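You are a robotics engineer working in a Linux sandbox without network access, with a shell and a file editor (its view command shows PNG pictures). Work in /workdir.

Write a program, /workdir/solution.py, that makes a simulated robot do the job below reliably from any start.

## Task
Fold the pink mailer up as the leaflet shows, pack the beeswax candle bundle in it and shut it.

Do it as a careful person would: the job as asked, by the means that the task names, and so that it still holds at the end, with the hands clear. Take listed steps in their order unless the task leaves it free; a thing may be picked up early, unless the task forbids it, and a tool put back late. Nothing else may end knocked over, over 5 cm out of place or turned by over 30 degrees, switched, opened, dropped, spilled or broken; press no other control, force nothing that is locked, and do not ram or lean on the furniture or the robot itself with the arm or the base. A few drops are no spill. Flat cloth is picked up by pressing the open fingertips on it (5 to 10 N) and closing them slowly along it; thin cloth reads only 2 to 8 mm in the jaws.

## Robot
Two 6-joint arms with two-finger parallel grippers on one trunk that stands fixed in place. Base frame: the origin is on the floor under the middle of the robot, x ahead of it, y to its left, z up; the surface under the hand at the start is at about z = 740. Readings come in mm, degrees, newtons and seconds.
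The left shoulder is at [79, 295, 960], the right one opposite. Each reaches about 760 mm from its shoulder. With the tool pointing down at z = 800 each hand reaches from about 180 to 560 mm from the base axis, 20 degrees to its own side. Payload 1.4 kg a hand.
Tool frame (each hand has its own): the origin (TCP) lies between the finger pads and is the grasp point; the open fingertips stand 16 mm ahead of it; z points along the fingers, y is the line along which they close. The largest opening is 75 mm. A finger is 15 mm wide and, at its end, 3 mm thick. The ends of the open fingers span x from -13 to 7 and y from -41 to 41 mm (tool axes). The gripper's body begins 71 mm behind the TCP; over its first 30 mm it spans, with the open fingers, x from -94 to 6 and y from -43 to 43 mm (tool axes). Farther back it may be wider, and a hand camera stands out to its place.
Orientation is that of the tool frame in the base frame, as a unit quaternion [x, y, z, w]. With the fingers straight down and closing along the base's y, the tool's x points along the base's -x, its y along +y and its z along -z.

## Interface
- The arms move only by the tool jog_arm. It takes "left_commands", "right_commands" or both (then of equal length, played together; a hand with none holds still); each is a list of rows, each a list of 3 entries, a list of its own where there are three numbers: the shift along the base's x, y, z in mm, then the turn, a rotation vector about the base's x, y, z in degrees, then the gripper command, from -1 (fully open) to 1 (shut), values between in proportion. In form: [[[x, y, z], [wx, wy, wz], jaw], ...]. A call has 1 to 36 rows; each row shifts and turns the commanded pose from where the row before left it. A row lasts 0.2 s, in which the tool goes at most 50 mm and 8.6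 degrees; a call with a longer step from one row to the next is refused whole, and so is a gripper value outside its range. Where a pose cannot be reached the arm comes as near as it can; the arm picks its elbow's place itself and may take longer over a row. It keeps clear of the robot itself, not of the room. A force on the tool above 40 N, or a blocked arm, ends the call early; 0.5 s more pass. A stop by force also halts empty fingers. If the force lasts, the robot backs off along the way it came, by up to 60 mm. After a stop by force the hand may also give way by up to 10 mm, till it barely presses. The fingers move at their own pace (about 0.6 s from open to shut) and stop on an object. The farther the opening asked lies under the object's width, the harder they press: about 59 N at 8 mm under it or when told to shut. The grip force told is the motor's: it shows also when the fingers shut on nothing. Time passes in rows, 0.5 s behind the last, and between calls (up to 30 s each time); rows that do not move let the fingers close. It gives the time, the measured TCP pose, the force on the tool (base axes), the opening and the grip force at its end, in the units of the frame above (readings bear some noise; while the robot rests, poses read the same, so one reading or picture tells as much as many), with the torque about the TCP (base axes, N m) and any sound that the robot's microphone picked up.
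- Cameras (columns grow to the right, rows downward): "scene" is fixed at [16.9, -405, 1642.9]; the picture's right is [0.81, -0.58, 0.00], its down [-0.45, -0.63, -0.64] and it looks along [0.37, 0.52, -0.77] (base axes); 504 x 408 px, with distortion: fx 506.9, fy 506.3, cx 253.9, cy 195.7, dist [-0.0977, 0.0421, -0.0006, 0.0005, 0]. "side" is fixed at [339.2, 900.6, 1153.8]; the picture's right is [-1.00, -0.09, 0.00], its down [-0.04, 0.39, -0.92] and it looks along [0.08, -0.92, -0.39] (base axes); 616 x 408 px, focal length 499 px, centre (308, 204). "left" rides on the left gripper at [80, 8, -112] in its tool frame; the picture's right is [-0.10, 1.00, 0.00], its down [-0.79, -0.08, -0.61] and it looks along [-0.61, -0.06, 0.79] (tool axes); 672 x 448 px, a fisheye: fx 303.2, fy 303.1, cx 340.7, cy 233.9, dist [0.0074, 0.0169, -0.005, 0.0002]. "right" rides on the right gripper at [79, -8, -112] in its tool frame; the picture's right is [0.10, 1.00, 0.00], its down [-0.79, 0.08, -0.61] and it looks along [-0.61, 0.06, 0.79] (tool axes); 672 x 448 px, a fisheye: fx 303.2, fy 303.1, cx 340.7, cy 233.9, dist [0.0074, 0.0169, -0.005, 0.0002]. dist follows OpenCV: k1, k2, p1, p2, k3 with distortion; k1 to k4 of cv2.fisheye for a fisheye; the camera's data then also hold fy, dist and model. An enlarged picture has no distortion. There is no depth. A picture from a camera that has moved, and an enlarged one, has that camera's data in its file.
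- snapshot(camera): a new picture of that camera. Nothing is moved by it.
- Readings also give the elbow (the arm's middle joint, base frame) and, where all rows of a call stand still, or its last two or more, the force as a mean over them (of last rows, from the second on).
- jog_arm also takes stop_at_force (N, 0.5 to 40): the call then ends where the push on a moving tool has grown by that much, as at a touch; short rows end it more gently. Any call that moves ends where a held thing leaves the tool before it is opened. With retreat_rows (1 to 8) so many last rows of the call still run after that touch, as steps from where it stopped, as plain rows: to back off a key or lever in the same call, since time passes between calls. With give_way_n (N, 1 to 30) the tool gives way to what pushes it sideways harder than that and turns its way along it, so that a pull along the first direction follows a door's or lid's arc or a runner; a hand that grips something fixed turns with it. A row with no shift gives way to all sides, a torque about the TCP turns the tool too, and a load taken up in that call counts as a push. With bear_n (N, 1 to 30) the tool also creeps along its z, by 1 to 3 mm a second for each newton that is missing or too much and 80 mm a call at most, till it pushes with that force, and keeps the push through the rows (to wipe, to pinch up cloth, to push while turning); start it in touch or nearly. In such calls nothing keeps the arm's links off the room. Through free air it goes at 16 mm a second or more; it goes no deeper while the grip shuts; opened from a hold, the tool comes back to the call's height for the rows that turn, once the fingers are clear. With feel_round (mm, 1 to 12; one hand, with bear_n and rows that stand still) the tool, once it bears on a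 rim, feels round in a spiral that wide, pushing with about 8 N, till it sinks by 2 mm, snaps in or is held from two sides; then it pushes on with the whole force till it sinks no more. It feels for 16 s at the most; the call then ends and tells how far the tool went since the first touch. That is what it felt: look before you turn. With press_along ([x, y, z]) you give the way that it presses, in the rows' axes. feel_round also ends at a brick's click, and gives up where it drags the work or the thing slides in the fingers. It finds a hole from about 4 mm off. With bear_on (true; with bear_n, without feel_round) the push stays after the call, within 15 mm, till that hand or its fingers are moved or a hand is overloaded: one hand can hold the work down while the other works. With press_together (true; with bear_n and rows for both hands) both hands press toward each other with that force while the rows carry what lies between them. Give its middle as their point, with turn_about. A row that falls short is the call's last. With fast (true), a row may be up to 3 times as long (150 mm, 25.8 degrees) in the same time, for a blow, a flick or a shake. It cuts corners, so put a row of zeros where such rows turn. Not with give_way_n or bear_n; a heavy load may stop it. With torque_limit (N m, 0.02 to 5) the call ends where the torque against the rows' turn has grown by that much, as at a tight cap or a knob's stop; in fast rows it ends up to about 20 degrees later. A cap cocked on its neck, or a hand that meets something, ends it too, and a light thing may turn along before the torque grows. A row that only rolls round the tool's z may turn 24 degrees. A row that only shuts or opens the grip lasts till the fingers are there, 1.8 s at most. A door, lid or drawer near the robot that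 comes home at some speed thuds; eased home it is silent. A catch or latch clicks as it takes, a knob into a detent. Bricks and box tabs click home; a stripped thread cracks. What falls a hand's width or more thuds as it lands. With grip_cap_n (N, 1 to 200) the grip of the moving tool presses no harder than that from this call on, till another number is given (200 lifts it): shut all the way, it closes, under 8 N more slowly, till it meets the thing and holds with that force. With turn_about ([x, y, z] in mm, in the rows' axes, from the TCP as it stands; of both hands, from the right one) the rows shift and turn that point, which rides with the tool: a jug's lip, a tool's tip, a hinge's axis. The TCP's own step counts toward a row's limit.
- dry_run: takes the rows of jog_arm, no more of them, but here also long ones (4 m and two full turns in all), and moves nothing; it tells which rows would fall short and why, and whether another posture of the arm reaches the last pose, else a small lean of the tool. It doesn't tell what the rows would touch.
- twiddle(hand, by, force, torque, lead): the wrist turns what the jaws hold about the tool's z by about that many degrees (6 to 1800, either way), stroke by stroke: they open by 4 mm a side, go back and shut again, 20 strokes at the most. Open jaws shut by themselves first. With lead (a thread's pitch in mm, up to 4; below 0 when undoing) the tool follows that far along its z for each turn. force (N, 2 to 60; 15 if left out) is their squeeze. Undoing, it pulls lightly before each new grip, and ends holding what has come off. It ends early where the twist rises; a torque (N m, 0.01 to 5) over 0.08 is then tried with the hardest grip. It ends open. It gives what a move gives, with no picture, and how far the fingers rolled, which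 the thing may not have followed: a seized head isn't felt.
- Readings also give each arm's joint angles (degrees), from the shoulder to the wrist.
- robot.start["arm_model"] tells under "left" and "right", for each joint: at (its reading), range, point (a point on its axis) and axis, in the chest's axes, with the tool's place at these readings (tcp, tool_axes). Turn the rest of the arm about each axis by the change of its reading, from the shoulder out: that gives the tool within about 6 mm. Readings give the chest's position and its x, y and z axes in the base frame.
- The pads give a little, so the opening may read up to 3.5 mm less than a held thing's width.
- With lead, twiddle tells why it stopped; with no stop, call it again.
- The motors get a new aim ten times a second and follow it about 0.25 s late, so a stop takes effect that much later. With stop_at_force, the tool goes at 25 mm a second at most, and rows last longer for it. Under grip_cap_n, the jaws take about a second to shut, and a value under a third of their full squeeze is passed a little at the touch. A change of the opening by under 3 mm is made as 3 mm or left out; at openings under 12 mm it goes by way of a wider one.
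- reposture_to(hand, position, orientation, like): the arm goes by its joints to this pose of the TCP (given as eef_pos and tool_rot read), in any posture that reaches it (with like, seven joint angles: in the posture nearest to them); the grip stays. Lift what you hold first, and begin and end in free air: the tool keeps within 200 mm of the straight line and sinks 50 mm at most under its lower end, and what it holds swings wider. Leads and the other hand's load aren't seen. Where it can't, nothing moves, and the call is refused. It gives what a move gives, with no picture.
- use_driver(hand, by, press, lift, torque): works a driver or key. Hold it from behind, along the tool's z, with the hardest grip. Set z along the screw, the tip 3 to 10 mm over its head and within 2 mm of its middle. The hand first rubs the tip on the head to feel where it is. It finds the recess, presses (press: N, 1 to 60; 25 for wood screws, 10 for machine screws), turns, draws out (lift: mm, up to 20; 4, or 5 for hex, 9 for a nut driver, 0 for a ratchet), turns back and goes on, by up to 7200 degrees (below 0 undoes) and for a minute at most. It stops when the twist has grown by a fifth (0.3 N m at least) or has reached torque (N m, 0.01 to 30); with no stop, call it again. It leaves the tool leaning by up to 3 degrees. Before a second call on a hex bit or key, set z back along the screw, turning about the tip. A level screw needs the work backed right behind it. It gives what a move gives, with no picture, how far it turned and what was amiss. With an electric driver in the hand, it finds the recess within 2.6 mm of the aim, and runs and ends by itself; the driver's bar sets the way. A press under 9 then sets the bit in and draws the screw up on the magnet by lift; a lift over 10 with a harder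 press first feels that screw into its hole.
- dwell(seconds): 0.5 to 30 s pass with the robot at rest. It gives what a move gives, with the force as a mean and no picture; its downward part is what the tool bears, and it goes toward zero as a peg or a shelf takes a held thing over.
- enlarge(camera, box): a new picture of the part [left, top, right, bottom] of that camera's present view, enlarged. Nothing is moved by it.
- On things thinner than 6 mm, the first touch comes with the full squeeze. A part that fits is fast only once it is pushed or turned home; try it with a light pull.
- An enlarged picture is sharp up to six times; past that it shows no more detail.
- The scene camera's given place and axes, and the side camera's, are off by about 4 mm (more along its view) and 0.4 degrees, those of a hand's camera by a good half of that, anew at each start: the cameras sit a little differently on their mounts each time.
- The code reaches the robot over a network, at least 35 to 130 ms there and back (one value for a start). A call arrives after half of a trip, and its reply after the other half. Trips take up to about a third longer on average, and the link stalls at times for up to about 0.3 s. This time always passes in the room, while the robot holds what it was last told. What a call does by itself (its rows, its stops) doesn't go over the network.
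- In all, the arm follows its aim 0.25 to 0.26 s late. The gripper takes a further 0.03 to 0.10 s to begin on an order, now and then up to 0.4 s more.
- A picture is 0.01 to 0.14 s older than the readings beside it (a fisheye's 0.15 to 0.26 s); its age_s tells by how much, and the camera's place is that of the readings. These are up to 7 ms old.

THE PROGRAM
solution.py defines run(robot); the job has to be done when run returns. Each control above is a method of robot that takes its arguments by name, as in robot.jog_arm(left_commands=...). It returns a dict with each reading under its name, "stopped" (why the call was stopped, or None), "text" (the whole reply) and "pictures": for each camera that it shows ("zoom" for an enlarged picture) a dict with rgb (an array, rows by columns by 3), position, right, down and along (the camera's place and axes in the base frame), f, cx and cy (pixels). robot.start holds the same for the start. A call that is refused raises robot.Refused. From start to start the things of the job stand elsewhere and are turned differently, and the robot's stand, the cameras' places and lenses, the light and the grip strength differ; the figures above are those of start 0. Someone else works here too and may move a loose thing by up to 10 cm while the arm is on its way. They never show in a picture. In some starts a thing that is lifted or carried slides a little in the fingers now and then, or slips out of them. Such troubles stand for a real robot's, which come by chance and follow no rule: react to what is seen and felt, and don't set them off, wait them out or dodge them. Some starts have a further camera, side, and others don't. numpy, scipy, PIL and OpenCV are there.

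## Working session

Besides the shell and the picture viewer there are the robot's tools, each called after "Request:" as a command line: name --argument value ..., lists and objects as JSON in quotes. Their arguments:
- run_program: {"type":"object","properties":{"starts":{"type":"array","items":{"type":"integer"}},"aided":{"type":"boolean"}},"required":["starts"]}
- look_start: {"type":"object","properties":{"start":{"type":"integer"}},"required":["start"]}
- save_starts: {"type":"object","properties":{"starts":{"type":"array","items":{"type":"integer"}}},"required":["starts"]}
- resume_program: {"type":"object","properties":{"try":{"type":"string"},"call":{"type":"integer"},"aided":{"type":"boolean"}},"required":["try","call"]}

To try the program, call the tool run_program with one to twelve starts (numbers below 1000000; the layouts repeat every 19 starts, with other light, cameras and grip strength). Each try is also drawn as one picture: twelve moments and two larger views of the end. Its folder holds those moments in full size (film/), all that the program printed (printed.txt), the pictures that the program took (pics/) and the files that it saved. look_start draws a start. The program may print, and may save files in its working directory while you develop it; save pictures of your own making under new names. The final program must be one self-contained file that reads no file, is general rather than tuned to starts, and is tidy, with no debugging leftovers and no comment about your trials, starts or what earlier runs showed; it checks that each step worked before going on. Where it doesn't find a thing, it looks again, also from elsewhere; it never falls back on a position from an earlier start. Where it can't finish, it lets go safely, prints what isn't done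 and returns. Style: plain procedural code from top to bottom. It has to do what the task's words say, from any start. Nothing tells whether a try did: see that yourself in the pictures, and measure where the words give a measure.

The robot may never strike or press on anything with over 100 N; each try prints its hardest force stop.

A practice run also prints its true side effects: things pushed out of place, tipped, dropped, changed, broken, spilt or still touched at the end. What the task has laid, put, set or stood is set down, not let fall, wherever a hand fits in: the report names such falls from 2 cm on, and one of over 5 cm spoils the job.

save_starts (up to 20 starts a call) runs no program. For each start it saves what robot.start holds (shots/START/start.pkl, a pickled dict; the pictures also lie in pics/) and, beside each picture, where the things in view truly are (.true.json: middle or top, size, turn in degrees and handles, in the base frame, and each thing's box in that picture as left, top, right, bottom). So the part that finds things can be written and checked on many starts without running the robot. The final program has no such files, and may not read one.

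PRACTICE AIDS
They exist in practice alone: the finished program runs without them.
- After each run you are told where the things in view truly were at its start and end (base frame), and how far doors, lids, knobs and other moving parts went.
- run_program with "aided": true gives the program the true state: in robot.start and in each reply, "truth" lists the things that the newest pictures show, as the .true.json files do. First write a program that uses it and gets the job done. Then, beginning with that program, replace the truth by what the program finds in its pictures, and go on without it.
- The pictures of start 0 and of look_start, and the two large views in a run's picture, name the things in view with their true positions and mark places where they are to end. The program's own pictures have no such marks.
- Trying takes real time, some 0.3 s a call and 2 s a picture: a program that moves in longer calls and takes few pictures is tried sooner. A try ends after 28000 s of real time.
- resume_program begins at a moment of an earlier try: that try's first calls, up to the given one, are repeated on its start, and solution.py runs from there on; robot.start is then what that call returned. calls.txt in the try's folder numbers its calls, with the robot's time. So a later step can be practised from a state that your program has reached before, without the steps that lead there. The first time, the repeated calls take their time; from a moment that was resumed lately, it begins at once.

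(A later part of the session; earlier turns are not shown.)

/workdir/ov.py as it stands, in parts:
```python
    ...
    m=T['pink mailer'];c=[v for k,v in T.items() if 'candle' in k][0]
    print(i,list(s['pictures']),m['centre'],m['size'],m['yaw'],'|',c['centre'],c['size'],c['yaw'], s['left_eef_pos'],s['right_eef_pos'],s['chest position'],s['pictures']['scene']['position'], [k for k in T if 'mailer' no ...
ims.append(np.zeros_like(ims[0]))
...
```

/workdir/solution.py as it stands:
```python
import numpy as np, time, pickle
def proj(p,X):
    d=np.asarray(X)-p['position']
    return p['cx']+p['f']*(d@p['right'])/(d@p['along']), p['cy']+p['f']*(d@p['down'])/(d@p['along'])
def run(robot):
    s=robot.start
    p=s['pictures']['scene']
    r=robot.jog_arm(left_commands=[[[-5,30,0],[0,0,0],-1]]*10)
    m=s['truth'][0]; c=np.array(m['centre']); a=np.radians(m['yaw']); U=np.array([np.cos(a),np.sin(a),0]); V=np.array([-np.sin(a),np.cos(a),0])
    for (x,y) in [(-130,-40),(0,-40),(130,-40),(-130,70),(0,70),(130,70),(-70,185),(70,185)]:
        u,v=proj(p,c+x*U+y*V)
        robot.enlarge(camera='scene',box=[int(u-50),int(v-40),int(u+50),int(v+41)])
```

Request:
run_program --starts '[13]' --aided true

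```text
start 13: the program ran to its end; ended at 3 s after 9 calls; force stops 0; side effects: none; picture: runs/006_start13/film.png
truly, at the start (base frame, mm): pink mailer middle [398.0, 123.0, 741.0], turned -82.0 degrees; beeswax candle bundle middle [503.0, -161.0, 757.0], turned 23.0 degrees; pink mailer inside top [402.0, 124.0, 743.0], turned -82.0 degrees; pink mailer left front ear middle [304.0, 227.0, 741.0], turned to -0.0 degrees (shut 90.0, open 0.0); pink mailer left outer wall middle [381.0, 244.0, 741.0], turned to -0.0 degrees (shut 90.0, open 0.0); pink mailer left wall top middle [377.0, 272.0, 741.0], turned to 0.0 degrees (shut 90.0, open 0.0); pink mailer left inner wall middle [373.0, 300.0, 741.0], turned to 0.0 degrees (shut 90.0, open 0.0); pink mailer front wall middle [320.0, 112.0, 741.0], turned to 0.0 degrees (shut 90.0, open 0.0); pink mailer left back ear middle [459.0, 249.0, 741.0], turned to 0.0 degrees (shut 90.0, open 0.0); pink mailer back wall middle [477.0, 135.0, 741.0], turned to -0.0 degrees (shut 90.0, open 0.0); pink mailer left lid wing middle [541.0, 248.0, 741.0], turned to 0.0 degrees (shut 90.0, open 0.0); pink mailer right front ear middle [337.0, -2.0, 741.0], turned to -0.0 degrees (shut 90.0, open 0.0); pink mailer lid middle [554.0, 146.0, 741.0], turned to -0.0 degrees (shut 90.0, open 0.0); pink mailer right outer wall middle [415.0, 3.0, 741.0], turned to -0.0 degrees (shut 90.0, open 0.0); pink mailer right back ear middle [492.0, 20.0, 741.0], turned to 0.0 degrees (shut 90.0, open 0.0); pink mailer right wall top middle [419.0, -25.0, 741.0], turned to 0.0 degrees (shut 90.0, open 0.0)
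truly, at the end (base frame, mm): pink mailer middle [398.0, 123.0, 741.0], turned -82.0 degrees; beeswax candle bundle middle [503.0, -161.0, 757.0], turned 23.0 degrees; pink mailer inside top [402.0, 124.0, 743.0], turned -82.0 degrees; pink mailer left inner wall middle [373.0, 300.0, 741.0], turned to 0.0 degrees (shut 90.0, open 0.0); pink mailer left wall top middle [377.0, 272.0, 741.0], turned to 0.0 degrees (shut 90.0, open 0.0); pink mailer left front ear middle [304.0, 227.0, 741.0], turned to -0.0 degrees (shut 90.0, open 0.0); pink mailer left outer wall middle [381.0, 244.0, 741.0], turned to -0.0 degrees (shut 90.0, open 0.0); pink mailer left back ear middle [459.0, 249.0, 741.0], turned to 0.0 degrees (shut 90.0, open 0.0); pink mailer left lid wing middle [541.0, 248.0, 741.0], turned to 0.0 degrees (shut 90.0, open 0.0)
truly, parts that move: pink mailer left front ear turns from 90 (shut) to 0 (open) degrees: -0 at the start, -0 to -0 on the way, -0 at the end; pink mailer left outer wall turns from 90 (shut) to 0 (open) degrees: -0 at the start, -0 to -0 on the way, -0 at the end; pink mailer left wall top turns from 90 (shut) to 0 (open) degrees: 0 at the start, 0 to 0 on the way, 0 at the end; pink mailer left inner wall turns from 90 (shut) to 0 (open) degrees: 0 at the start, 0 to 0 on the way, 0 at the end; pink mailer front wall turns from 90 (shut) to 0 (open) degrees: 0 at the start, 0 to 0 on the way, 0 at the end; pink mailer left back ear turns from 90 (shut) to 0 (open) degrees: 0 at the start, 0 to 0 on the way, 0 at the end; pink mailer back wall turns from 90 (shut) to 0 (open) degrees: -0 at the start, -0 to -0 on the way, -0 at the end; pink mailer left lid wing turns from 90 (shut) to 0 (open) degrees: 0 at the start, 0 to 0 on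 the way, 0 at the end
```

```bash
cd /workdir; cat > rect.py <<'E'
import json,glob,cv2,numpy as np
c=np.array([398.2,123.3,742.6]);a=np.radians(-81.94);U=np.array([np.cos(a),np.sin(a),0]); V=np.array([-np.sin(a),np.cos(a),0])
S=4
us=np.arange(-215,215,1/S);vs=np.arange(265,-115,-1/S)
X=c+us[None,:,None]*U+vs[:,None,None]*V
out=np.zeros(X.shape,np.uint8);best=np.full(X.shape[:2],1e9)
for f in sorted(glob.glob('runs/006*/pics/*zoom.png')):
    p=json.load(open(f[:-3]+'json'));im=cv2.imread(f)
    d=X-p['position'];z=d@p['along']
    x=p['cx']+p['f']*(d@p['right'])/z;y=p['cy']+p['f']*(d@p['down'])/z
    e=np.maximum(abs(x/im.shape[1]-.5),abs(y/im.shape[0]-.5))
    w=cv2.remap(im,x.astype('f4'),y.astype('f4'),cv2.INTER_LINEAR)
    m=(e<best)&(e<.5);out[m]=w[m];best[m]=e[m]
cv2.imwrite('rect_raw.png',out)
np.save('rect_uv.npy',np.array([us[0],vs[0],S]))
for u in range(-200,201,50):
    cv2.line(out,(int((u+215)*S),0),(int((u+215)*S),10),(255,255,255),1);cv2.putText(out,str(u),(int((u+215)*S),25),0,.6,(255,255,255),1)
for v in range(-100,251,50):
    cv2.line(out,(0,int((265-v)*S)),(10,int((265-v)*S)),(255,255,255),1);cv2.putText(out,str(v),(12,int((265-v)*S)),0,.6,(255,255,255),1)
cv2.imwrite('m.png',out)
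print(p)
E
python3 rect.py
```

```text
{'position': [171.2, -116.6, 1763.3], 'right': [0.0523, -0.9986, 0.0], 'down': [-0.9578, -0.0502, -0.2831], 'along': [0.2827, 0.0148, -0.9591], 'f': 2134.3, 'cx': 592.9, 'cy': 446.3, 'age_s': 0.079}
```

View /workdir/m.png

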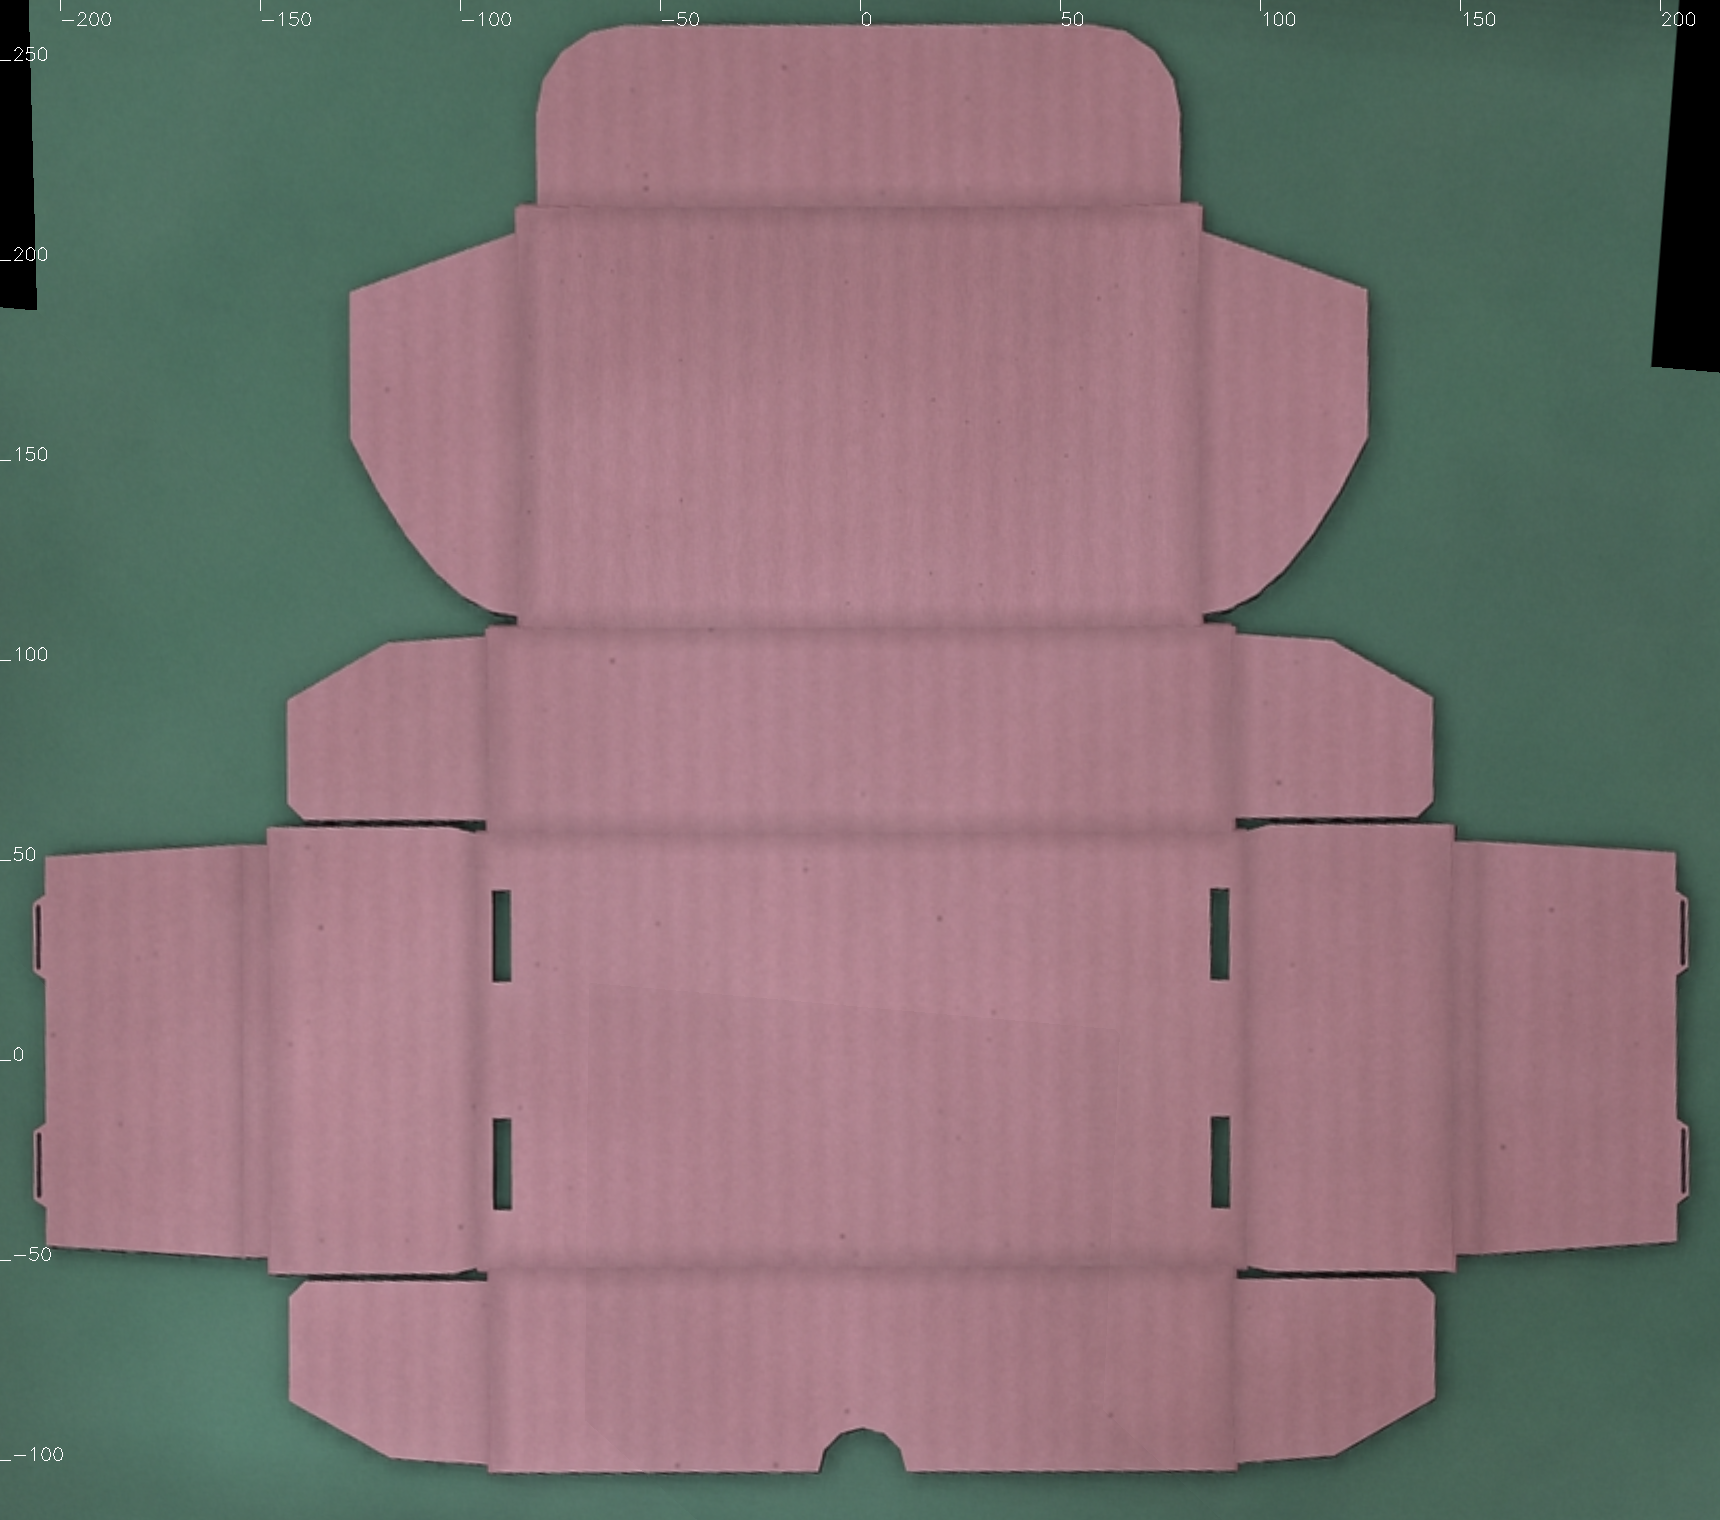

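```bash
cd /workdir
mkdir -p dev; cat > dev/kin.py <<'E'
import numpy as np
from scipy.spatial.transform import Rotation as Rot
J=[0,1,3,4,5,6]
def rotm(axis,a):
    x,y,z=axis;K=np.array([[0,-z,y],[z,0,-x],[-y,x,0]])
    return np.eye(3)+np.sin(a)*K+(1-np.cos(a))*K@K
def rv(R): return Rot.from_matrix(R).as_rotvec()
def arm_of(s,h):
    m=s['arm_model'][h];C=np.array(s['chest axes']).T;c=np.array(s['chest position'])
    ax=np.array(m['axis'])[J]@C.T; ax/=np.linalg.norm(ax,axis=1)[:,None]
    return dict(at=np.radians(m['at'])[J],lim=np.radians(m['range'])[J],pt=np.array(m['point'])[J]@C.T+c,ax=ax,
      p=C@np.array(m['tcp'])+c,R=Rot.from_matrix(C@np.array(m['tool_axes']).T).as_matrix())
def fk(A,q,jac=False):
    R=np.eye(3);t=np.zeros(3);P=[];W=[]
    for i in range(6):
        P.append(R@A['pt'][i]+t);W.append(R@A['ax'][i])
        Ri=rotm(A['ax'][i],q[i]-A['at'][i]);t=t+R@(A['pt'][i]-Ri@A['pt'][i]);R=R@Ri
    p=R@A['p']+t;R=R@A['R']
    if not jac: return p,R
    W=np.array(W);P=np.array(P)
    return p,R,np.vstack([np.cross(W,p-P).T,W.T]),P
def ik(A,p,R,q,n=30):
    q=q.copy()
    for _ in range(n):
        p1,R1,Jm,_=fk(A,q,True)
        e=np.r_[p-p1,200*rv(R@R1.T)];Jm[3:]*=200
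        if np.abs(e).max()<0.01: break
        dq=np.linalg.solve(Jm.T@Jm+20*np.eye(6),Jm.T@e)
        q=np.clip(q+dq*min(1,.4/np.abs(dq).max()),A['lim'][:,0],A['lim'][:,1])
    return q,np.linalg.norm(e)
def pose_of(r,h): return np.array(r[h+'_eef_pos']),Rot.from_quat(r[h+'_tool_rot']).as_matrix()
def q_of(r,h): return np.radians(r[h+'_joint angles'])[J]
DOWN=np.diag([-1.,1,-1])
def Rz(d): return rotm((0,0,1),np.radians(d))
def Ry(d): return rotm((0,1,0),np.radians(d))
def Rx(d): return rotm((1,0,0),np.radians(d))
E
cat > dev/exp_cal.py <<'E'
import pickle
def run(robot):
    s=robot.start; rng=np.random.default_rng(int(abs(s['left_eef_pos'][0]*10)))
    A={h:arm_of(s,h) for h in('left','right')}
    cmd={h:pose_of(s,h) for h in A}; qc={h:q_of(s,h) for h in A}
    m=s['truth'][0]; c=np.array(m['centre']); a=np.radians(m['yaw']); V=np.array([-np.sin(a),np.cos(a),0])
    log=[]
    def go(h,p,R,pic):
        q1,e=ik(A[h],p,R,qc[h],100)
        if e>1 or (np.minimum(q1-A[h]['lim'][:,0],A[h]['lim'][:,1]-q1)<.08).any(): return False
        n=int(max(np.abs(q1-qc[h]).max()/.09,np.linalg.norm(p-cmd[h][0])/30))+2
        rows=[];pp,RR=cmd[h]
        for k in range(1,n+1):
            p2,R2=fk(A[h],qc[h]+(q1-qc[h])*k/n)
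            if p2[2]<815: return False
            w=np.degrees(rv(R2@RR.T))
            if np.linalg.norm(w)>8.5: return False
            rows.append([(p2-pp).tolist(),w.tolist(),-1]);pp,RR=p2,R2
        if n>34: return False
        rows+=[[[0,0,0],[0,0,0],-1]]*2
        r=robot.jog_arm(**{h+'_commands':rows})
        if r['stopped']: print(r['text'])
        cmd[h]=(pp,RR);q0=qc[h];qc[h]=q1
        d=dict(h=h,q0=q0,qc=q1,r={k:v for k,v in r.items() if k not in('pictures','truth')})
        if pic: d['pic']=robot.snapshot(camera=h)['pictures'][h]
        log.append(d);return True
    for h,o,sg in(('left','right',1),('right','left',-1)):
        go(o,np.array([260,-sg*470,960.]),Rz(-sg*30)@DOWN,False)
        k=0;t=0
        while k<22 and t<400:
            t+=1
            p=c+V*rng.uniform(-80,60)+[rng.uniform(-40,40),rng.uniform(-100,100),rng.uniform(90,200)]
            az=np.degrees(np.arctan2(p[1]-sg*300,p[0]-60))
            R=Rz(az)@Ry(rng.uniform(-35,10))@Rx(rng.uniform(-30,30))@Rz(rng.uniform(-100,100))@DOWN
            k+=go(h,p,R,True)
        go(h,np.array([300,sg*300,960.]),DOWN,False)
    pickle.dump(dict(start=s,log=log),open('cal.pkl','wb'))
E
cat dev/kin.py dev/exp_cal.py > solution.py
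```

```text
(no output)
```

Request:
run_program --starts '[13,16,3]' --aided true

```text
start 13: the program ran to its end; ended at 195 s after 92 calls; force stops 0; side effects: none; picture: runs/007_start13/film.png
truly, at the start (base frame, mm): pink mailer middle [398.0, 123.0, 741.0], turned -82.0 degrees; beeswax candle bundle middle [503.0, -161.0, 757.0], turned 23.0 degrees; pink mailer inside top [402.0, 124.0, 743.0], turned -82.0 degrees; pink mailer left front ear middle [304.0, 227.0, 741.0], turned to -0.0 degrees (shut 90.0, open 0.0); pink mailer left outer wall middle [381.0, 244.0, 741.0], turned to -0.0 degrees (shut 90.0, open 0.0); pink mailer left wall top middle [377.0, 272.0, 741.0], turned to 0.0 degrees (shut 90.0, open 0.0); pink mailer left inner wall middle [373.0, 300.0, 741.0], turned to 0.0 degrees (shut 90.0, open 0.0); pink mailer front wall middle [320.0, 112.0, 741.0], turned to 0.0 degrees (shut 90.0, open 0.0); pink mailer left back ear middle [459.0, 249.0, 741.0], turned to 0.0 degrees (shut 90.0, open 0.0); pink mailer back wall middle [477.0, 135.0, 741.0], turned to -0.0 degrees (shut 90.0, open 0.0); pink mailer left lid wing middle [541.0, 248.0, 741.0], turned to 0.0 degrees (shut 90.0, open 0.0); pink mailer right front ear middle [337.0, -2.0, 741.0], turned to -0.0 degrees (shut 90.0, open 0.0); pink mailer lid middle [554.0, 146.0, 741.0], turned to -0.0 degrees (shut 90.0, open 0.0); pink mailer right outer wall middle [415.0, 3.0, 741.0], turned to -0.0 degrees (shut 90.0, open 0.0); pink mailer right back ear middle [492.0, 20.0, 741.0], turned to 0.0 degrees (shut 90.0, open 0.0); pink mailer right wall top middle [419.0, -25.0, 741.0], turned to 0.0 degrees (shut 90.0, open 0.0)
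truly, at the end (base frame, mm): pink mailer middle [398.0, 123.0, 741.0], turned -82.0 degrees; beeswax candle bundle middle [503.0, -161.0, 757.0], turned 23.0 degrees; pink mailer inside top [402.0, 124.0, 743.0], turned -82.0 degrees; pink mailer left inner wall middle [373.0, 300.0, 741.0], turned to 0.0 degrees (shut 90.0, open 0.0); pink mailer left wall top middle [377.0, 272.0, 741.0], turned to 0.0 degrees (shut 90.0, open 0.0); pink mailer left front ear middle [304.0, 227.0, 741.0], turned to -0.0 degrees (shut 90.0, open 0.0); pink mailer left outer wall middle [381.0, 244.0, 741.0], turned to -0.0 degrees (shut 90.0, open 0.0); pink mailer right inner wall middle [423.0, -53.0, 741.0], turned to 0.0 degrees (shut 90.0, open 0.0); pink mailer right wall top middle [419.0, -25.0, 741.0], turned to 0.0 degrees (shut 90.0, open 0.0); pink mailer right front ear middle [337.0, -2.0, 741.0], turned to -0.0 degrees (shut 90.0, open 0.0); pink mailer left back ear middle [459.0, 249.0, 741.0], turned to 0.0 degrees (shut 90.0, open 0.0); pink mailer right outer wall middle [415.0, 3.0, 741.0], turned to -0.0 degrees (shut 90.0, open 0.0); pink mailer left lid wing middle [541.0, 248.0, 741.0], turned to 0.0 degrees (shut 90.0, open 0.0); pink mailer front wall middle [320.0, 112.0, 741.0], turned to 0.0 degrees (shut 90.0, open 0.0); pink mailer right back ear middle [492.0, 20.0, 741.0], turned to 0.0 degrees (shut 90.0, open 0.0)
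truly, parts that move: pink mailer left front ear turns from 90 (shut) to 0 (open) degrees: -0 at the start, -0 to -0 on the way, -0 at the end; pink mailer left outer wall turns from 90 (shut) to 0 (open) degrees: -0 at the start, -0 to -0 on the way, -0 at the end; pink mailer left wall top turns from 90 (shut) to 0 (open) degrees: 0 at the start, 0 to 0 on the way, 0 at the end; pink mailer left inner wall turns from 90 (shut) to 0 (open) degrees: 0 at the start, 0 to 0 on the way, 0 at the end; pink mailer front wall turns from 90 (shut) to 0 (open) degrees: 0 at the start, 0 to 0 on the way, 0 at the end; pink mailer left back ear turns from 90 (shut) to 0 (open) degrees: 0 at the start, 0 to 0 on the way, 0 at the end; pink mailer back wall turns from 90 (shut) to 0 (open) degrees: -0 at the start, -0 to -0 on the way, -0 at the end; pink mailer left lid wing turns from 90 (shut) to 0 (open) degrees: 0 at the start, 0 to 0 on the way, 0 at the end

start 16: the program ran to its end; ended at 191 s after 92 calls; force stops 0; side effects: none; picture: runs/007_start16/film.png
truly, at the start (base frame, mm): pink mailer middle [386.0, 48.0, 741.0], turned -59.0 degrees; beeswax candle bundle middle [379.0, -207.0, 757.0], turned 94.0 degrees; pink mailer inside top [390.0, 50.0, 743.0], turned -59.0 degrees; pink mailer left outer wall middle [323.0, 152.0, 741.0], turned to -0.0 degrees (shut 90.0, open 0.0); pink mailer left wall top middle [308.0, 176.0, 741.0], turned to 0.0 degrees (shut 90.0, open 0.0); pink mailer left front ear middle [259.0, 106.0, 741.0], turned to -0.0 degrees (shut 90.0, open 0.0); pink mailer left inner wall middle [294.0, 201.0, 741.0], turned to 0.0 degrees (shut 90.0, open 0.0); pink mailer left back ear middle [393.0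, 187.0, 741.0], turned to 0.0 degrees (shut 90.0, open 0.0); pink mailer front wall middle [318.0, 7.0, 741.0], turned to 0.0 degrees (shut 90.0, open 0.0); pink mailer back wall middle [454.0, 89.0, 741.0], turned to -0.0 degrees (shut 90.0, open 0.0); pink mailer left lid wing middle [469.0, 218.0, 741.0], turned to 0.0 degrees (shut 90.0, open 0.0); pink mailer right front ear middle [379.0, -92.0, 741.0], turned to -0.0 degrees (shut 90.0, open 0.0); pink mailer lid middle [521.0, 129.0, 741.0], turned to -0.0 degrees (shut 90.0, open 0.0); pink mailer right outer wall middle [449.0, -56.0, 741.0], turned to -0.0 degrees (shut 90.0, open 0.0); pink mailer right back ear middle [513.0, -11.0, 741.0], turned to 0.0 degrees (shut 90.0, open 0.0); pink mailer right wall top middle [464.0, -81.0, 741.0], turned to 0.0 degrees (shut 90.0, open 0.0)
truly, at the end (base frame, mm): pink mailer middle [386.0, 48.0, 741.0], turned -59.0 degrees; beeswax candle bundle middle [379.0, -207.0, 757.0], turned 94.0 degrees; pink mailer inside top [390.0, 50.0, 743.0], turned -59.0 degrees; pink mailer right front ear middle [379.0, -92.0, 741.0], turned to -0.0 degrees (shut 90.0, open 0.0); pink mailer right inner wall middle [479.0, -105.0, 741.0], turned to 0.0 degrees (shut 90.0, open 0.0); pink mailer left inner wall middle [294.0, 201.0, 741.0], turned to 0.0 degrees (shut 90.0, open 0.0); pink mailer right wall top middle [464.0, -81.0, 741.0], turned to 0.0 degrees (shut 90.0, open 0.0); pink mailer right outer wall middle [449.0, -56.0, 741.0], turned to -0.0 degrees (shut 90.0, open 0.0); pink mailer left wall top middle [308.0, 176.0, 741.0], turned to 0.0 degrees (shut 90.0, open 0.0); pink mailer front wall middle [318.0, 7.0, 741.0], turned to 0.0 degrees (shut 90.0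, open 0.0); pink mailer left back ear middle [393.0, 187.0, 741.0], turned to 0.0 degrees (shut 90.0, open 0.0); pink mailer left outer wall middle [323.0, 152.0, 741.0], turned to -0.0 degrees (shut 90.0, open 0.0); pink mailer left lid wing middle [469.0, 218.0, 741.0], turned to 0.0 degrees (shut 90.0, open 0.0); pink mailer right back ear middle [513.0, -11.0, 741.0], turned to 0.0 degrees (shut 90.0, open 0.0); pink mailer left front ear middle [259.0, 106.0, 741.0], turned to -0.0 degrees (shut 90.0, open 0.0)
truly, parts that move: pink mailer left outer wall turns from 90 (shut) to 0 (open) degrees: -0 at the start, -0 to -0 on the way, -0 at the end; pink mailer left wall top turns from 90 (shut) to 0 (open) degrees: 0 at the start, 0 to 0 on the way, 0 at the end; pink mailer left front ear turns from 90 (shut) to 0 (open) degrees: -0 at the start, -0 to -0 on the way, -0 at the end; pink mailer left inner wall turns from 90 (shut) to 0 (open) degrees: 0 at the start, 0 to 0 on the way, 0 at the end; pink mailer left back ear turns from 90 (shut) to 0 (open) degrees: 0 at the start, 0 to 0 on the way, 0 at the end; pink mailer front wall turns from 90 (shut) to 0 (open) degrees: 0 at the start, 0 to 0 on the way, 0 at the end; pink mailer back wall turns from 90 (shut) to 0 (open) degrees: -0 at the start, -0 to -0 on the way, -0 at the end; pink mailer left lid wing turns from 90 (shut) to 0 (open) degrees: 0 at the start, 0 to 0 on the way, 0 at the end

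start 3: the program ran to its end; ended at 175 s after 92 calls; force stops 0; side effects: none; picture: runs/007_start3/film.png
truly, at the start (base frame, mm): pink mailer middle [312.0, 102.0, 741.0], turned -91.0 degrees; beeswax candle bundle middle [433.0, -139.0, 757.0], turned 147.0 degrees; pink mailer inside top [316.0, 102.0, 743.0], turned -91.0 degrees; pink mailer left outer wall middle [313.0, 224.0, 741.0], turned to -0.0 degrees (shut 90.0, open 0.0); pink mailer left front ear middle [235.0, 219.0, 741.0], turned to -0.0 degrees (shut 90.0, open 0.0); pink mailer left wall top middle [313.0, 253.0, 741.0], turned to 0.0 degrees (shut 90.0, open 0.0); pink mailer front wall middle [232.0, 103.0, 741.0], turned to 0.0 degrees (shut 90.0, open 0.0); pink mailer left inner wall middle [314.0, 281.0, 741.0], turned to 0.0 degrees (shut 90.0, open 0.0); pink mailer left back ear middle [391.0, 217.0, 741.0], turned to 0.0 degrees (shut 90.0, open 0.0); pink mailer back wall middle [391.0, 101.0, 741.0], turned to -0.0 degrees (shut 90.0, open 0.0); pink mailer left lid wing middle [471.0, 203.0, 741.0], turned to 0.0 degrees (shut 90.0, open 0.0); pink mailer right front ear middle [232.0, -13.0, 741.0], turned to -0.0 degrees (shut 90.0, open 0.0); pink mailer right outer wall middle [310.0, -19.0, 741.0], turned to -0.0 degrees (shut 90.0, open 0.0); pink mailer lid middle [469.0, 100.0, 741.0], turned to -0.0 degrees (shut 90.0, open 0.0); pink mailer right back ear middle [388.0, -15.0, 741.0], turned to 0.0 degrees (shut 90.0, open 0.0); pink mailer right wall top middle [310.0, -48.0, 741.0], turned to 0.0 degrees (shut 90.0, open 0.0)
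truly, at the end (base frame, mm): pink mailer middle [312.0, 102.0, 741.0], turned -91.0 degrees; beeswax candle bundle middle [433.0, -139.0, 757.0], turned 147.0 degrees; pink mailer inside top [316.0, 102.0, 743.0], turned -91.0 degrees; pink mailer left inner wall middle [314.0, 281.0, 741.0], turned to 0.0 degrees (shut 90.0, open 0.0); pink mailer left wall top middle [313.0, 253.0, 741.0], turned to 0.0 degrees (shut 90.0, open 0.0); pink mailer left front ear middle [235.0, 219.0, 741.0], turned to -0.0 degrees (shut 90.0, open 0.0); pink mailer left outer wall middle [313.0, 224.0, 741.0], turned to -0.0 degrees (shut 90.0, open 0.0); pink mailer right inner wall middle [309.0, -76.0, 741.0], turned to 0.0 degrees (shut 90.0, open 0.0); pink mailer left back ear middle [391.0, 217.0, 741.0], turned to 0.0 degrees (shut 90.0, open 0.0); pink mailer right wall top middle [310.0, -48.0, 741.0], turned to 0.0 degrees (shut 90.0, open 0.0); pink mailer right outer wall middle [310.0, -19.0, 741.0], turned to -0.0 degrees (shut 90.0, open 0.0); pink mailer left lid wing middle [471.0, 203.0, 741.0], turned to 0.0 degrees (shut 90.0, open 0.0); pink mailer right front ear middle [232.0, -13.0, 741.0], turned to -0.0 degrees (shut 90.0, open 0.0); pink mailer right back ear middle [388.0, -15.0, 741.0], turned to 0.0 degrees (shut 90.0, open 0.0); pink mailer front wall middle [232.0, 103.0, 741.0], turned to 0.0 degrees (shut 90.0, open 0.0); pink mailer back wall middle [391.0, 101.0, 741.0], turned to -0.0 degrees (shut 90.0, open 0.0)
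truly, parts that move: pink mailer left outer wall turns from 90 (shut) to 0 (open) degrees: -0 at the start, -0 to -0 on the way, -0 at the end; pink mailer left front ear turns from 90 (shut) to 0 (open) degrees: -0 at the start, -0 to -0 on the way, -0 at the end; pink mailer left wall top turns from 90 (shut) to 0 (open) degrees: 0 at the start, 0 to 0 on the way, 0 at the end; pink mailer front wall turns from 90 (shut) to 0 (open) degrees: 0 at the start, 0 to 0 on the way, 0 at the end; pink mailer left inner wall turns from 90 (shut) to 0 (open) degrees: 0 at the start, 0 to 0 on the way, 0 at the end; pink mailer left back ear turns from 90 (shut) to 0 (open) degrees: 0 at the start, 0 to 0 on the way, 0 at the end; pink mailer back wall turns from 90 (shut) to 0 (open) degrees: -0 at the start, -0 to -0 on the way, -0 at the end; pink mailer left lid wing turns from 90 (shut) to 0 (open) degrees: 0 at the start, 0 to 0 on the way, 0 at the end
```

```bash
cd /workdir; ls runs/ runs/007*; cat runs/00[789]*/printed.txt | head -30
```

```text
runs/:
002_start0
003_start13
004_start3
005_start3
006_start13
007_start13
007_start16
007_start3

runs/007_start13:
cal.pkl
calls.txt
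film
film.png
pics
printed.txt
solution.py

runs/007_start16:
cal.pkl
calls.txt
film
film.png
pics
printed.txt
solution.py

runs/007_start3:
cal.pkl
calls.txt
film
film.png
pics
printed.txt
solution.py
```

```bash
cd /workdir; cat > dev/vis0.py <<'E'
import numpy as np, cv2
from scipy.optimize import least_squares
from kin import *
HALF=[(0,-94.7),(5.5,-96),(9.5,-100),(11,-105.4),(93.6,-105.4),(93.6,-103.6),(118.3,-101.6),(143.2,-87.3),(143.2,-61.4),(139.3,-57.4),(139.3,-55.9),(148.3,-55.9),(148.3,-51.7),(203.7,-48.7),(203.7,-41),(206.7,-37),(206.7,-20),(203.7,-17),(203.7,17),(206.7,20),(206.7,37),(203.7,41),(203.7,48.7),(148.3,51.7),(148.3,55.9),(139.3,55.9),(139.3,57.4),(143.2,61.4),(143.2,87.3),(118.3,101.6),(93.6,103.6),(93.6,105.6),(85.7,105.6),(85.7,108.7),(91.5,109.7),(97.5,113),(105.5,119.5),(113.5,129.6),(120.5,141),(127.2,153),(127.2,189.7),(85.7,204.3),(85.7,211.3),(80.4,211.3),(80.4,234),(78.6,242.5),(74,249.7),(66.8,254.3),(58.4,256)]
OUT=np.array(HALF+[(-u,v) for u,v in HALF[::-1][:-1]])
def samples(poly,step=5):
    P=[];N=[]
    for a,b in zip(poly,np.roll(poly,-1,0)):
        L=np.linalg.norm(b-a)
        if L<6: continue
        n=max(1,int((L-4)/step));d=(b-a)/L
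        for t in (np.arange(n)+.5)/n: P.append(a+d*(2+t*(L-4)));N.append((d[1],-d[0]))
    return np.array(P),np.array(N)
def project(pic,X,pos=None,Rc=None):
    if pos is None: pos=np.array(pic['position']);Rc=np.array([pic['right'],pic['down'],pic['along']]).T
    d=(X-pos)@Rc
    k=pic.get('dist');f=np.array([pic['f'],pic.get('fy',pic['f'])])
    if pic.get('model')=='fisheye':
        r=np.hypot(d[:,0],d[:,1])+1e-9;t=np.arctan2(r,d[:,2]);t2=t*t
        xy=d[:,:2]*(t*(1+t2*(k[0]+t2*(k[1]+t2*(k[2]+t2*k[3]))))/r)[:,None]
    else:
        xy=d[:,:2]/np.maximum(d[:,2:],1)
        if k is not None:
            x,y=xy.T;r2=np.minimum(x*x+y*y,1);g=1+r2*(k[0]+r2*(k[1]+r2*k[4]))
            xy=np.c_[x*g+2*k[2]*x*y+k[3]*(r2+2*x*x),y*g+k[2]*(r2+2*y*y)+2*k[3]*x*y]
    return xy*f+[pic['cx'],pic['cy']]
def pinkness(rgb):
    f=cv2.GaussianBlur(rgb.astype('f4'),(0,0),.7)
    return (f[...,0]-f[...,1])/(f[...,0]+f[...,1]+20), f[...,0]
def samp(im,xy): return cv2.remap(im,xy[...,0].astype('f4'),xy[...,1].astype('f4'),cv2.INTER_LINEAR,borderValue=0)
def edges(pk,red,xy,n,reach):
    t=np.arange(-reach-4,reach+4.01,.5)
    L=xy[:,None]+t[None,:,None]*n[:,None]
    a=samp(pk,L);r=samp(red,L)
    ok=(a[:,:-16]>.07)&(a[:,16:]<-.05)
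    g=(r[:,7:-9]-r[:,9:-7])*ok
    gs=g/(1+(t[8:-8]/reach)**2)
    i=gs.argmax(1);k=np.arange(len(i));good=(g[k,i]>4)&(i>0)&(i<g.shape[1]-1)
    i=np.clip(i,1,g.shape[1]-2);gg=(r[:,7:-9]-r[:,9:-7])
    y0,y1,y2=gg[k,i-1],gg[k,i],gg[k,i+1]
    return t[8:-8][i]+.5*np.clip(.5*(y0-y2)/np.minimum(y0-2*y1+y2,-1e-3),-1,1),good
def fit_cam(pic,c,yaw,off=0):
    P,N=samples(OUT);R=Rz(yaw);X=np.c_[P,np.zeros(len(P))]@R.T+c;Xn=X+np.c_[N,np.zeros(len(P))]@R.T
    T=np.c_[-N[:,1],N[:,0],np.zeros(len(P))]@R.T
    pk,red=pinkness(pic['rgb'])
    p0=np.array(pic['position']);R0=Rot.from_matrix(np.array([pic['right'],pic['down'],pic['along']]).T).as_matrix()
    x=np.zeros(6)
    cam=lambda x:(p0+x[:3],Rot.from_rotvec(np.radians(x[3:])).as_matrix()@R0)
    for reach in(40,40,25,15,8,4,3,2):
        xy=project(pic,X,*cam(x));t=project(pic,X+T,*cam(x))-xy;n=np.c_[t[:,1],-t[:,0]];n/=np.linalg.norm(n,axis=1)[:,None]
        n*=np.sign(((project(pic,Xn,*cam(x))-xy)*n).sum(1))[:,None]
        d,g=edges(pk,red,xy,n,reach)
        if g.sum()<30: return None
        tg=xy[g]+d[g,None]*n[g]
        f=lambda x:np.r_[((project(pic,X[g],*cam(x))+off-tg)*n[g]).sum(1),x[:3]/10*reach/4,x[3:]/5]
        sol=least_squares(f,x,loss='cauchy',f_scale=reach/6);x=sol.x
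    return cam(x),x,g.sum(),np.median(abs(f(x))),X[g],tg,n[g]
E
cat > dev/an1.py <<'E'
import pickle,sys
from vis0 import *
np.set_printoptions(precision=2,suppress=True,linewidth=200)
YAW={13:-81.94,16:-58.86,3:-90.62}
for st in YAW:
    D=pickle.load(open(f'../runs/007_start{st}/cal.pkl','rb'));s=D['start'];c=np.array(s['truth'][0]['centre']);c[2]=742.6
    for h in('left','right'):
        A=arm_of(s,h);L=[d for d in D['log'] if d['h']==h]
        E=np.degrees([q_of(d['r'],h)-d['qc'] for d in L]);S=np.sign([d['qc']-d['q0'] for d in L]);big=np.abs([d['qc']-d['q0'] for d in L])>.06
        fe=np.array([fk(A,q_of(d['r'],h))[0]-pose_of(d['r'],h)[0] for d in L])
        co=np.array([np.r_[np.polyfit(S[big[:,j],j],E[big[:,j],j],1)] for j in range(6)])
        print(st,h,'fk err',fe.mean(0),fe.std(0));print('  dead',co[:,0],'bias',co[:,1],'res',np.array([(E[:,j]-co[j,0]*S[:,j]-co[j,1])[big[:,j]].std() for j in range(6)]))
        for d in L:
            if 'pic' in d:
                d['fit']=fit_cam(d['pic'],c,YAW[st])
        X=np.array([np.r_[d['fit'][1],d['fit'][2:4]] for d in L if d.get('fit')])
        print('  cam n',len(X),'mean',X.mean(0),'std',X.std(0))
    for d in D['log']:
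        if 'pic' in d: d['pic']={k:v for k,v in d['pic'].items() if k!='rgb'}
    pickle.dump(D,open(f'fit{st}.pkl','wb'))
E
cd dev; python3 an1.py
```

```text
13 left fk err [-0.23  0.3   0.08] [0.25 0.29 0.25]
  dead [-0.43 -1.47 -1.13 -1.33 -0.92 -1.04] bias [ 0.    0.16  0.11  0.09  0.01 -0.04] res [0.08 0.27 0.15 0.13 0.11 0.18]
  cam n 22 mean [  2.2   -0.96  -3.6    1.29   0.33  -0.64 139.82   0.1 ] std [ 1.62  1.9   1.82  0.29  0.31  0.31 18.02  0.01]
13 right fk err [-0.02  0.22  0.06] [0.25 0.27 0.39]
  dead [-0.26 -1.76 -0.96 -1.06 -0.98 -0.84] bias [-0.    0.24  0.06  0.12  0.02 -0.08] res [0.14 0.41 1.04 0.41 0.13 0.15]
  cam n 22 mean [ -9.59   6.04  -1.99   0.79  -2.57  -0.56 138.32   0.11] std [ 1.6   0.77  2.97  0.5   0.37  0.35 18.4   0.02]
16 left fk err [ 0.13  0.26 -0.07] [0.21 0.3  0.29]
  dead [-0.45 -1.74 -0.97 -1.01 -1.24 -0.8 ] bias [-0.05  0.17  0.21 -0.06 -0.02  0.02] res [0.15 0.26 0.29 0.27 0.15 0.19]
  cam n 22 mean [  5.8    3.51   0.12   3.19   1.57  -1.19 127.23   0.11] std [ 2.74  2.51  2.9   0.54  0.55  0.35 27.33  0.02]
16 right fk err [ 0.15  0.31 -0.  ] [0.24 0.28 0.34]
  dead [-0.3  -1.56 -0.96 -1.05 -1.09 -0.74] bias [ 0.07  0.01  0.19  0.13 -0.02  0.06] res [0.19 0.27 0.42 0.25 0.09 0.19]
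  cam n 22 mean [  1.36  -2.88  -0.91  -2.3    0.59  -0.14 144.05   0.1 ] std [ 1.64  2.43  2.33  0.25  0.29  0.32 21.57  0.02]
3 left fk err [-0.07  0.02 -0.08] [0.21 0.24 0.21]
  dead [-3.24 -3.06 -3.09 -0.58 -3.   -7.12] bias [  2.92  -0.91   2.3   -4.82  -1.32 -12.8 ] res [ 4.94  6.3   6.19  9.45  4.42 26.57]
  cam n 22 mean [  7.12   4.53  -1.85   1.55   2.46   0.16 130.68   0.11] std [ 2.5   2.43  3.52  0.95  0.43  0.38 31.05  0.02]
3 right fk err [-0.02 -0.03 -0.04] [0.26 0.2  0.25]
  dead [-0.4  -1.81 -0.87 -1.06 -1.02 -1.  ] bias [0.11 0.18 0.23 0.06 0.09 0.07] res [0.16 0.35 0.54 0.4  0.15 0.13]
  cam n 22 mean [ -3.06  -3.86  -4.28  -0.37   0.05  -1.7  130.68   0.12] std [ 1.65  3.65  2.03  0.61  0.55  0.3  24.27  0.02]
```

```bash
cd /workdir/dev; cat > an2.py <<'E'
import pickle,sys
from vis0 import *
np.set_printoptions(precision=2,suppress=True,linewidth=200)
D=pickle.load(open('fit3.pkl','rb'))
for d in [d for d in D['log'] if d['h']=='left'][:23]:
    e=np.degrees(q_of(d['r'],'left')-d['qc'])
    if abs(e).max()>3: print(np.degrees(d['q0']),np.degrees(d['qc']),e,d['r']['left_eef_pos'],d['r']['text'].split('\n')[-4:]);break
def feats(A,d,h):
    q=q_of(d['r'],h);p,R,Jm,P=fk(A,q,True)
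    # gravity torque of point masses
    M=[(1,(P[1]+P[2])/2,1.5),(2,(P[2]+P[3])/2,1.0),(3,P[4],.45),(4,P[5],.4),(5,p+R@[-44,0,-110],.7)]
    tau=np.zeros(6)
    for k,x,m in M:
        for j in range(k+1): tau[j]+=Jm[3:,j]@np.cross((x-P[j])/1000,[0,0,-9.81*m])
    return q,Jm,tau,np.sign(d['qc']-d['q0'])
for st in(13,16,3):
    D=pickle.load(open(f'fit{st}.pkl','rb'));s=D['start']
    for h in('left','right'):
        A=arm_of(s,h);L=[d for d in D['log'] if d['h']==h and d.get('fit')]
        for model in ('off','off+flex','off+flex+bl','off+flex+bl+dir','all'):
            Ms=[];Y=[]
            for d in L:
                q,Jm,tau,sg=feats(A,d,h);p,R=pose_of(d['r'],h);pc=np.array(d['pic']['position'])
                G=Jm.copy();G[:3]+=np.cross(Jm[3:].T,pc-p).T;G[:3]*=np.pi/180
                mount=np.zeros((6,6));mount[:3,:3]=R;mount[3:,3:]=R
                base=np.zeros((6,3));base[:3]=np.eye(3)
                cols=[G,mount,base]
                if 'flex' in model or model=='all': cols.append((G*tau)[:,1:5])
                if 'bl' in model or model=='all': cols.append((G*np.tanh(tau/.1))[:,3:5])
                if 'dir' in model or model=='all': cols.append(G*sg)
                if model=='all': cols.append(G*(q-A['at']))
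                Ms.append(np.hstack(cols));Y.append(d['fit'][1])
            W=np.array([1,1,1,4,4,4.])
            M=np.vstack([m*W[:,None] for m in Ms]);y=np.hstack([v*W for v in Y])
            pr=np.full(M.shape[1],.3);pr[6:9]=.5;pr[9:12]=4;pr[12:15]=1
            x=np.linalg.solve(M.T@M+np.diag(pr**2),M.T@y);res=((y-M@x).reshape(-1,6)/W)
            if model in('off','off+flex+bl+dir','all'): print(st,h,model,'res',res.std(0))
            if model=='all': print('    off',x[:6],'mount',x[6:12],'base',x[12:15],'\n    flex',x[15:19],'bl',x[19:21],'dir',x[21:27],'gain',x[27:])
E
python3 an2.py
```

```text
[ 75.95  -8.59 145.76  18.63 115.53 -33.08] [ 62.1  -16.32 142.91  42.29 122.59  68.21] [ 12.7    8.92   1.49 -22.09  -8.09 -96.91] [209.3, 86.3, 869.0] ['right_elbow: [100.9, -333.1, 1221.9]', "left joints allow a turn about the tool's z of: [0.0, -160.0]", 'chest position: [-0.0, -0.1, 959.9]', 'chest axes: [[1.0, 0.0, 0.0], [0.0, 1.0, 0.0], [0.0, 0.0, 1.0]]']
13 left off res [1.   1.28 0.79 0.2  0.27 0.31]
13 left off+flex+bl+dir res [0.53 0.5  0.73 0.13 0.12 0.15]
13 left all res [0.36 0.47 0.76 0.13 0.14 0.14]
    off [ 0.08  0.64 -1.23  0.74  0.98 -0.65] mount [-0.19 -2.61  1.63 -0.   -0.1   0.09] base [ 1.75 -1.18 -0.14] 
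    flex [-0.01  0.17  0.19 -0.55] bl [0.06 0.27] dir [-0.18 -0.06 -0.01 -0.13 -0.18 -0.18] gain [-0.39  0.45  0.61  0.26  0.83 -0.01]
13 right off res [1.26 1.04 0.75 0.21 0.27 0.3 ]
13 right off+flex+bl+dir res [0.86 0.89 0.5  0.21 0.16 0.09]
13 right all res [0.91 0.79 0.51 0.21 0.16 0.11]
    off [ 0.39 -1.84  1.93 -1.6   1.88  0.94] mount [ 0.47 -1.16  0.13 -0.13  0.    0.04] base [-5.98 -0.53 -1.04] 
    flex [ 0.12 -0.19  0.59  0.31] bl [-1.6  -0.14] dir [-0.18 -0.09 -0.04 -0.02 -0.05 -0.18] gain [ 0.52 -0.36 -0.14 -0.11 -0.73 -0.06]
16 left off res [1.02 1.4  1.17 0.27 0.28 0.22]
16 left off+flex+bl+dir res [0.75 0.81 0.77 0.2  0.13 0.13]
16 left all res [0.68 0.77 0.79 0.19 0.13 0.14]
    off [ 0.12  0.45 -2.65  3.34  1.16 -1.43] mount [ 1.72 -0.59 -0.61 -0.06  0.18  0.03] base [ 5.1   0.81 -0.09] 
    flex [ 0.15  0.13  0.72 -0.15] bl [0.14 0.04] dir [-0.22 -0.16  0.   -0.08 -0.25 -0.13] gain [-0.29 -0.38  1.06  1.11  0.05 -0.03]
16 right off res [1.06 0.9  0.77 0.28 0.14 0.28]
16 right off+flex+bl+dir res [0.69 0.66 0.56 0.12 0.1  0.17]
16 right all res [0.65 0.64 0.5  0.13 0.1  0.17]
    off [-0.05  0.96 -2.29  2.51  1.23 -0.18] mount [ 2.4   0.94 -1.1  -0.06 -0.04 -0.04] base [ 2.84  0.05 -0.01] 
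    flex [-0.02  0.24  0.55 -0.96] bl [-0.33  0.13] dir [-0.15 -0.08  0.02 -0.08 -0.09 -0.18] gain [-0.05  0.7   0.72  0.61 -0.54 -0.02]
3 left off res [0.86 1.14 1.24 0.28 0.3  0.29]
3 left off+flex+bl+dir res [0.71 0.96 0.79 0.18 0.15 0.14]
3 left all res [0.73 0.63 0.83 0.17 0.16 0.18]
    off [-0.66  1.84 -4.07  2.91 -0.58 -0.34] mount [ 0.16 -1.69  2.01  0.28 -0.29  0.06] base [ 8.07 -0.17 -0.55] 
    flex [-0.19  0.6   0.2  -0.52] bl [0.19 0.44] dir [-0.13 -0.15 -0.08 -0.09 -0.19 -0.27] gain [-0.41  1.98  1.04  0.38  0.34  0.06]
3 right off res [1.31 0.89 1.12 0.36 0.23 0.28]
3 right off+flex+bl+dir res [1.01 0.48 0.94 0.18 0.1  0.16]
3 right all res [0.96 0.48 0.93 0.17 0.1  0.17]
    off [-0.47 -0.6   1.06 -0.01  0.45  1.84] mount [ 0.87  1.46  0.7   0.23 -0.09 -0.05] base [ 0.68 -1.57 -0.26] 
    flex [ 0.11 -0.17  0.98 -1.36] bl [-0.04  0.05] dir [-0.18 -0.1  -0.06 -0.13 -0.13 -0.18] gain [ 0.32 -0.42  0.09  0.32 -0.9  -0.03]
```

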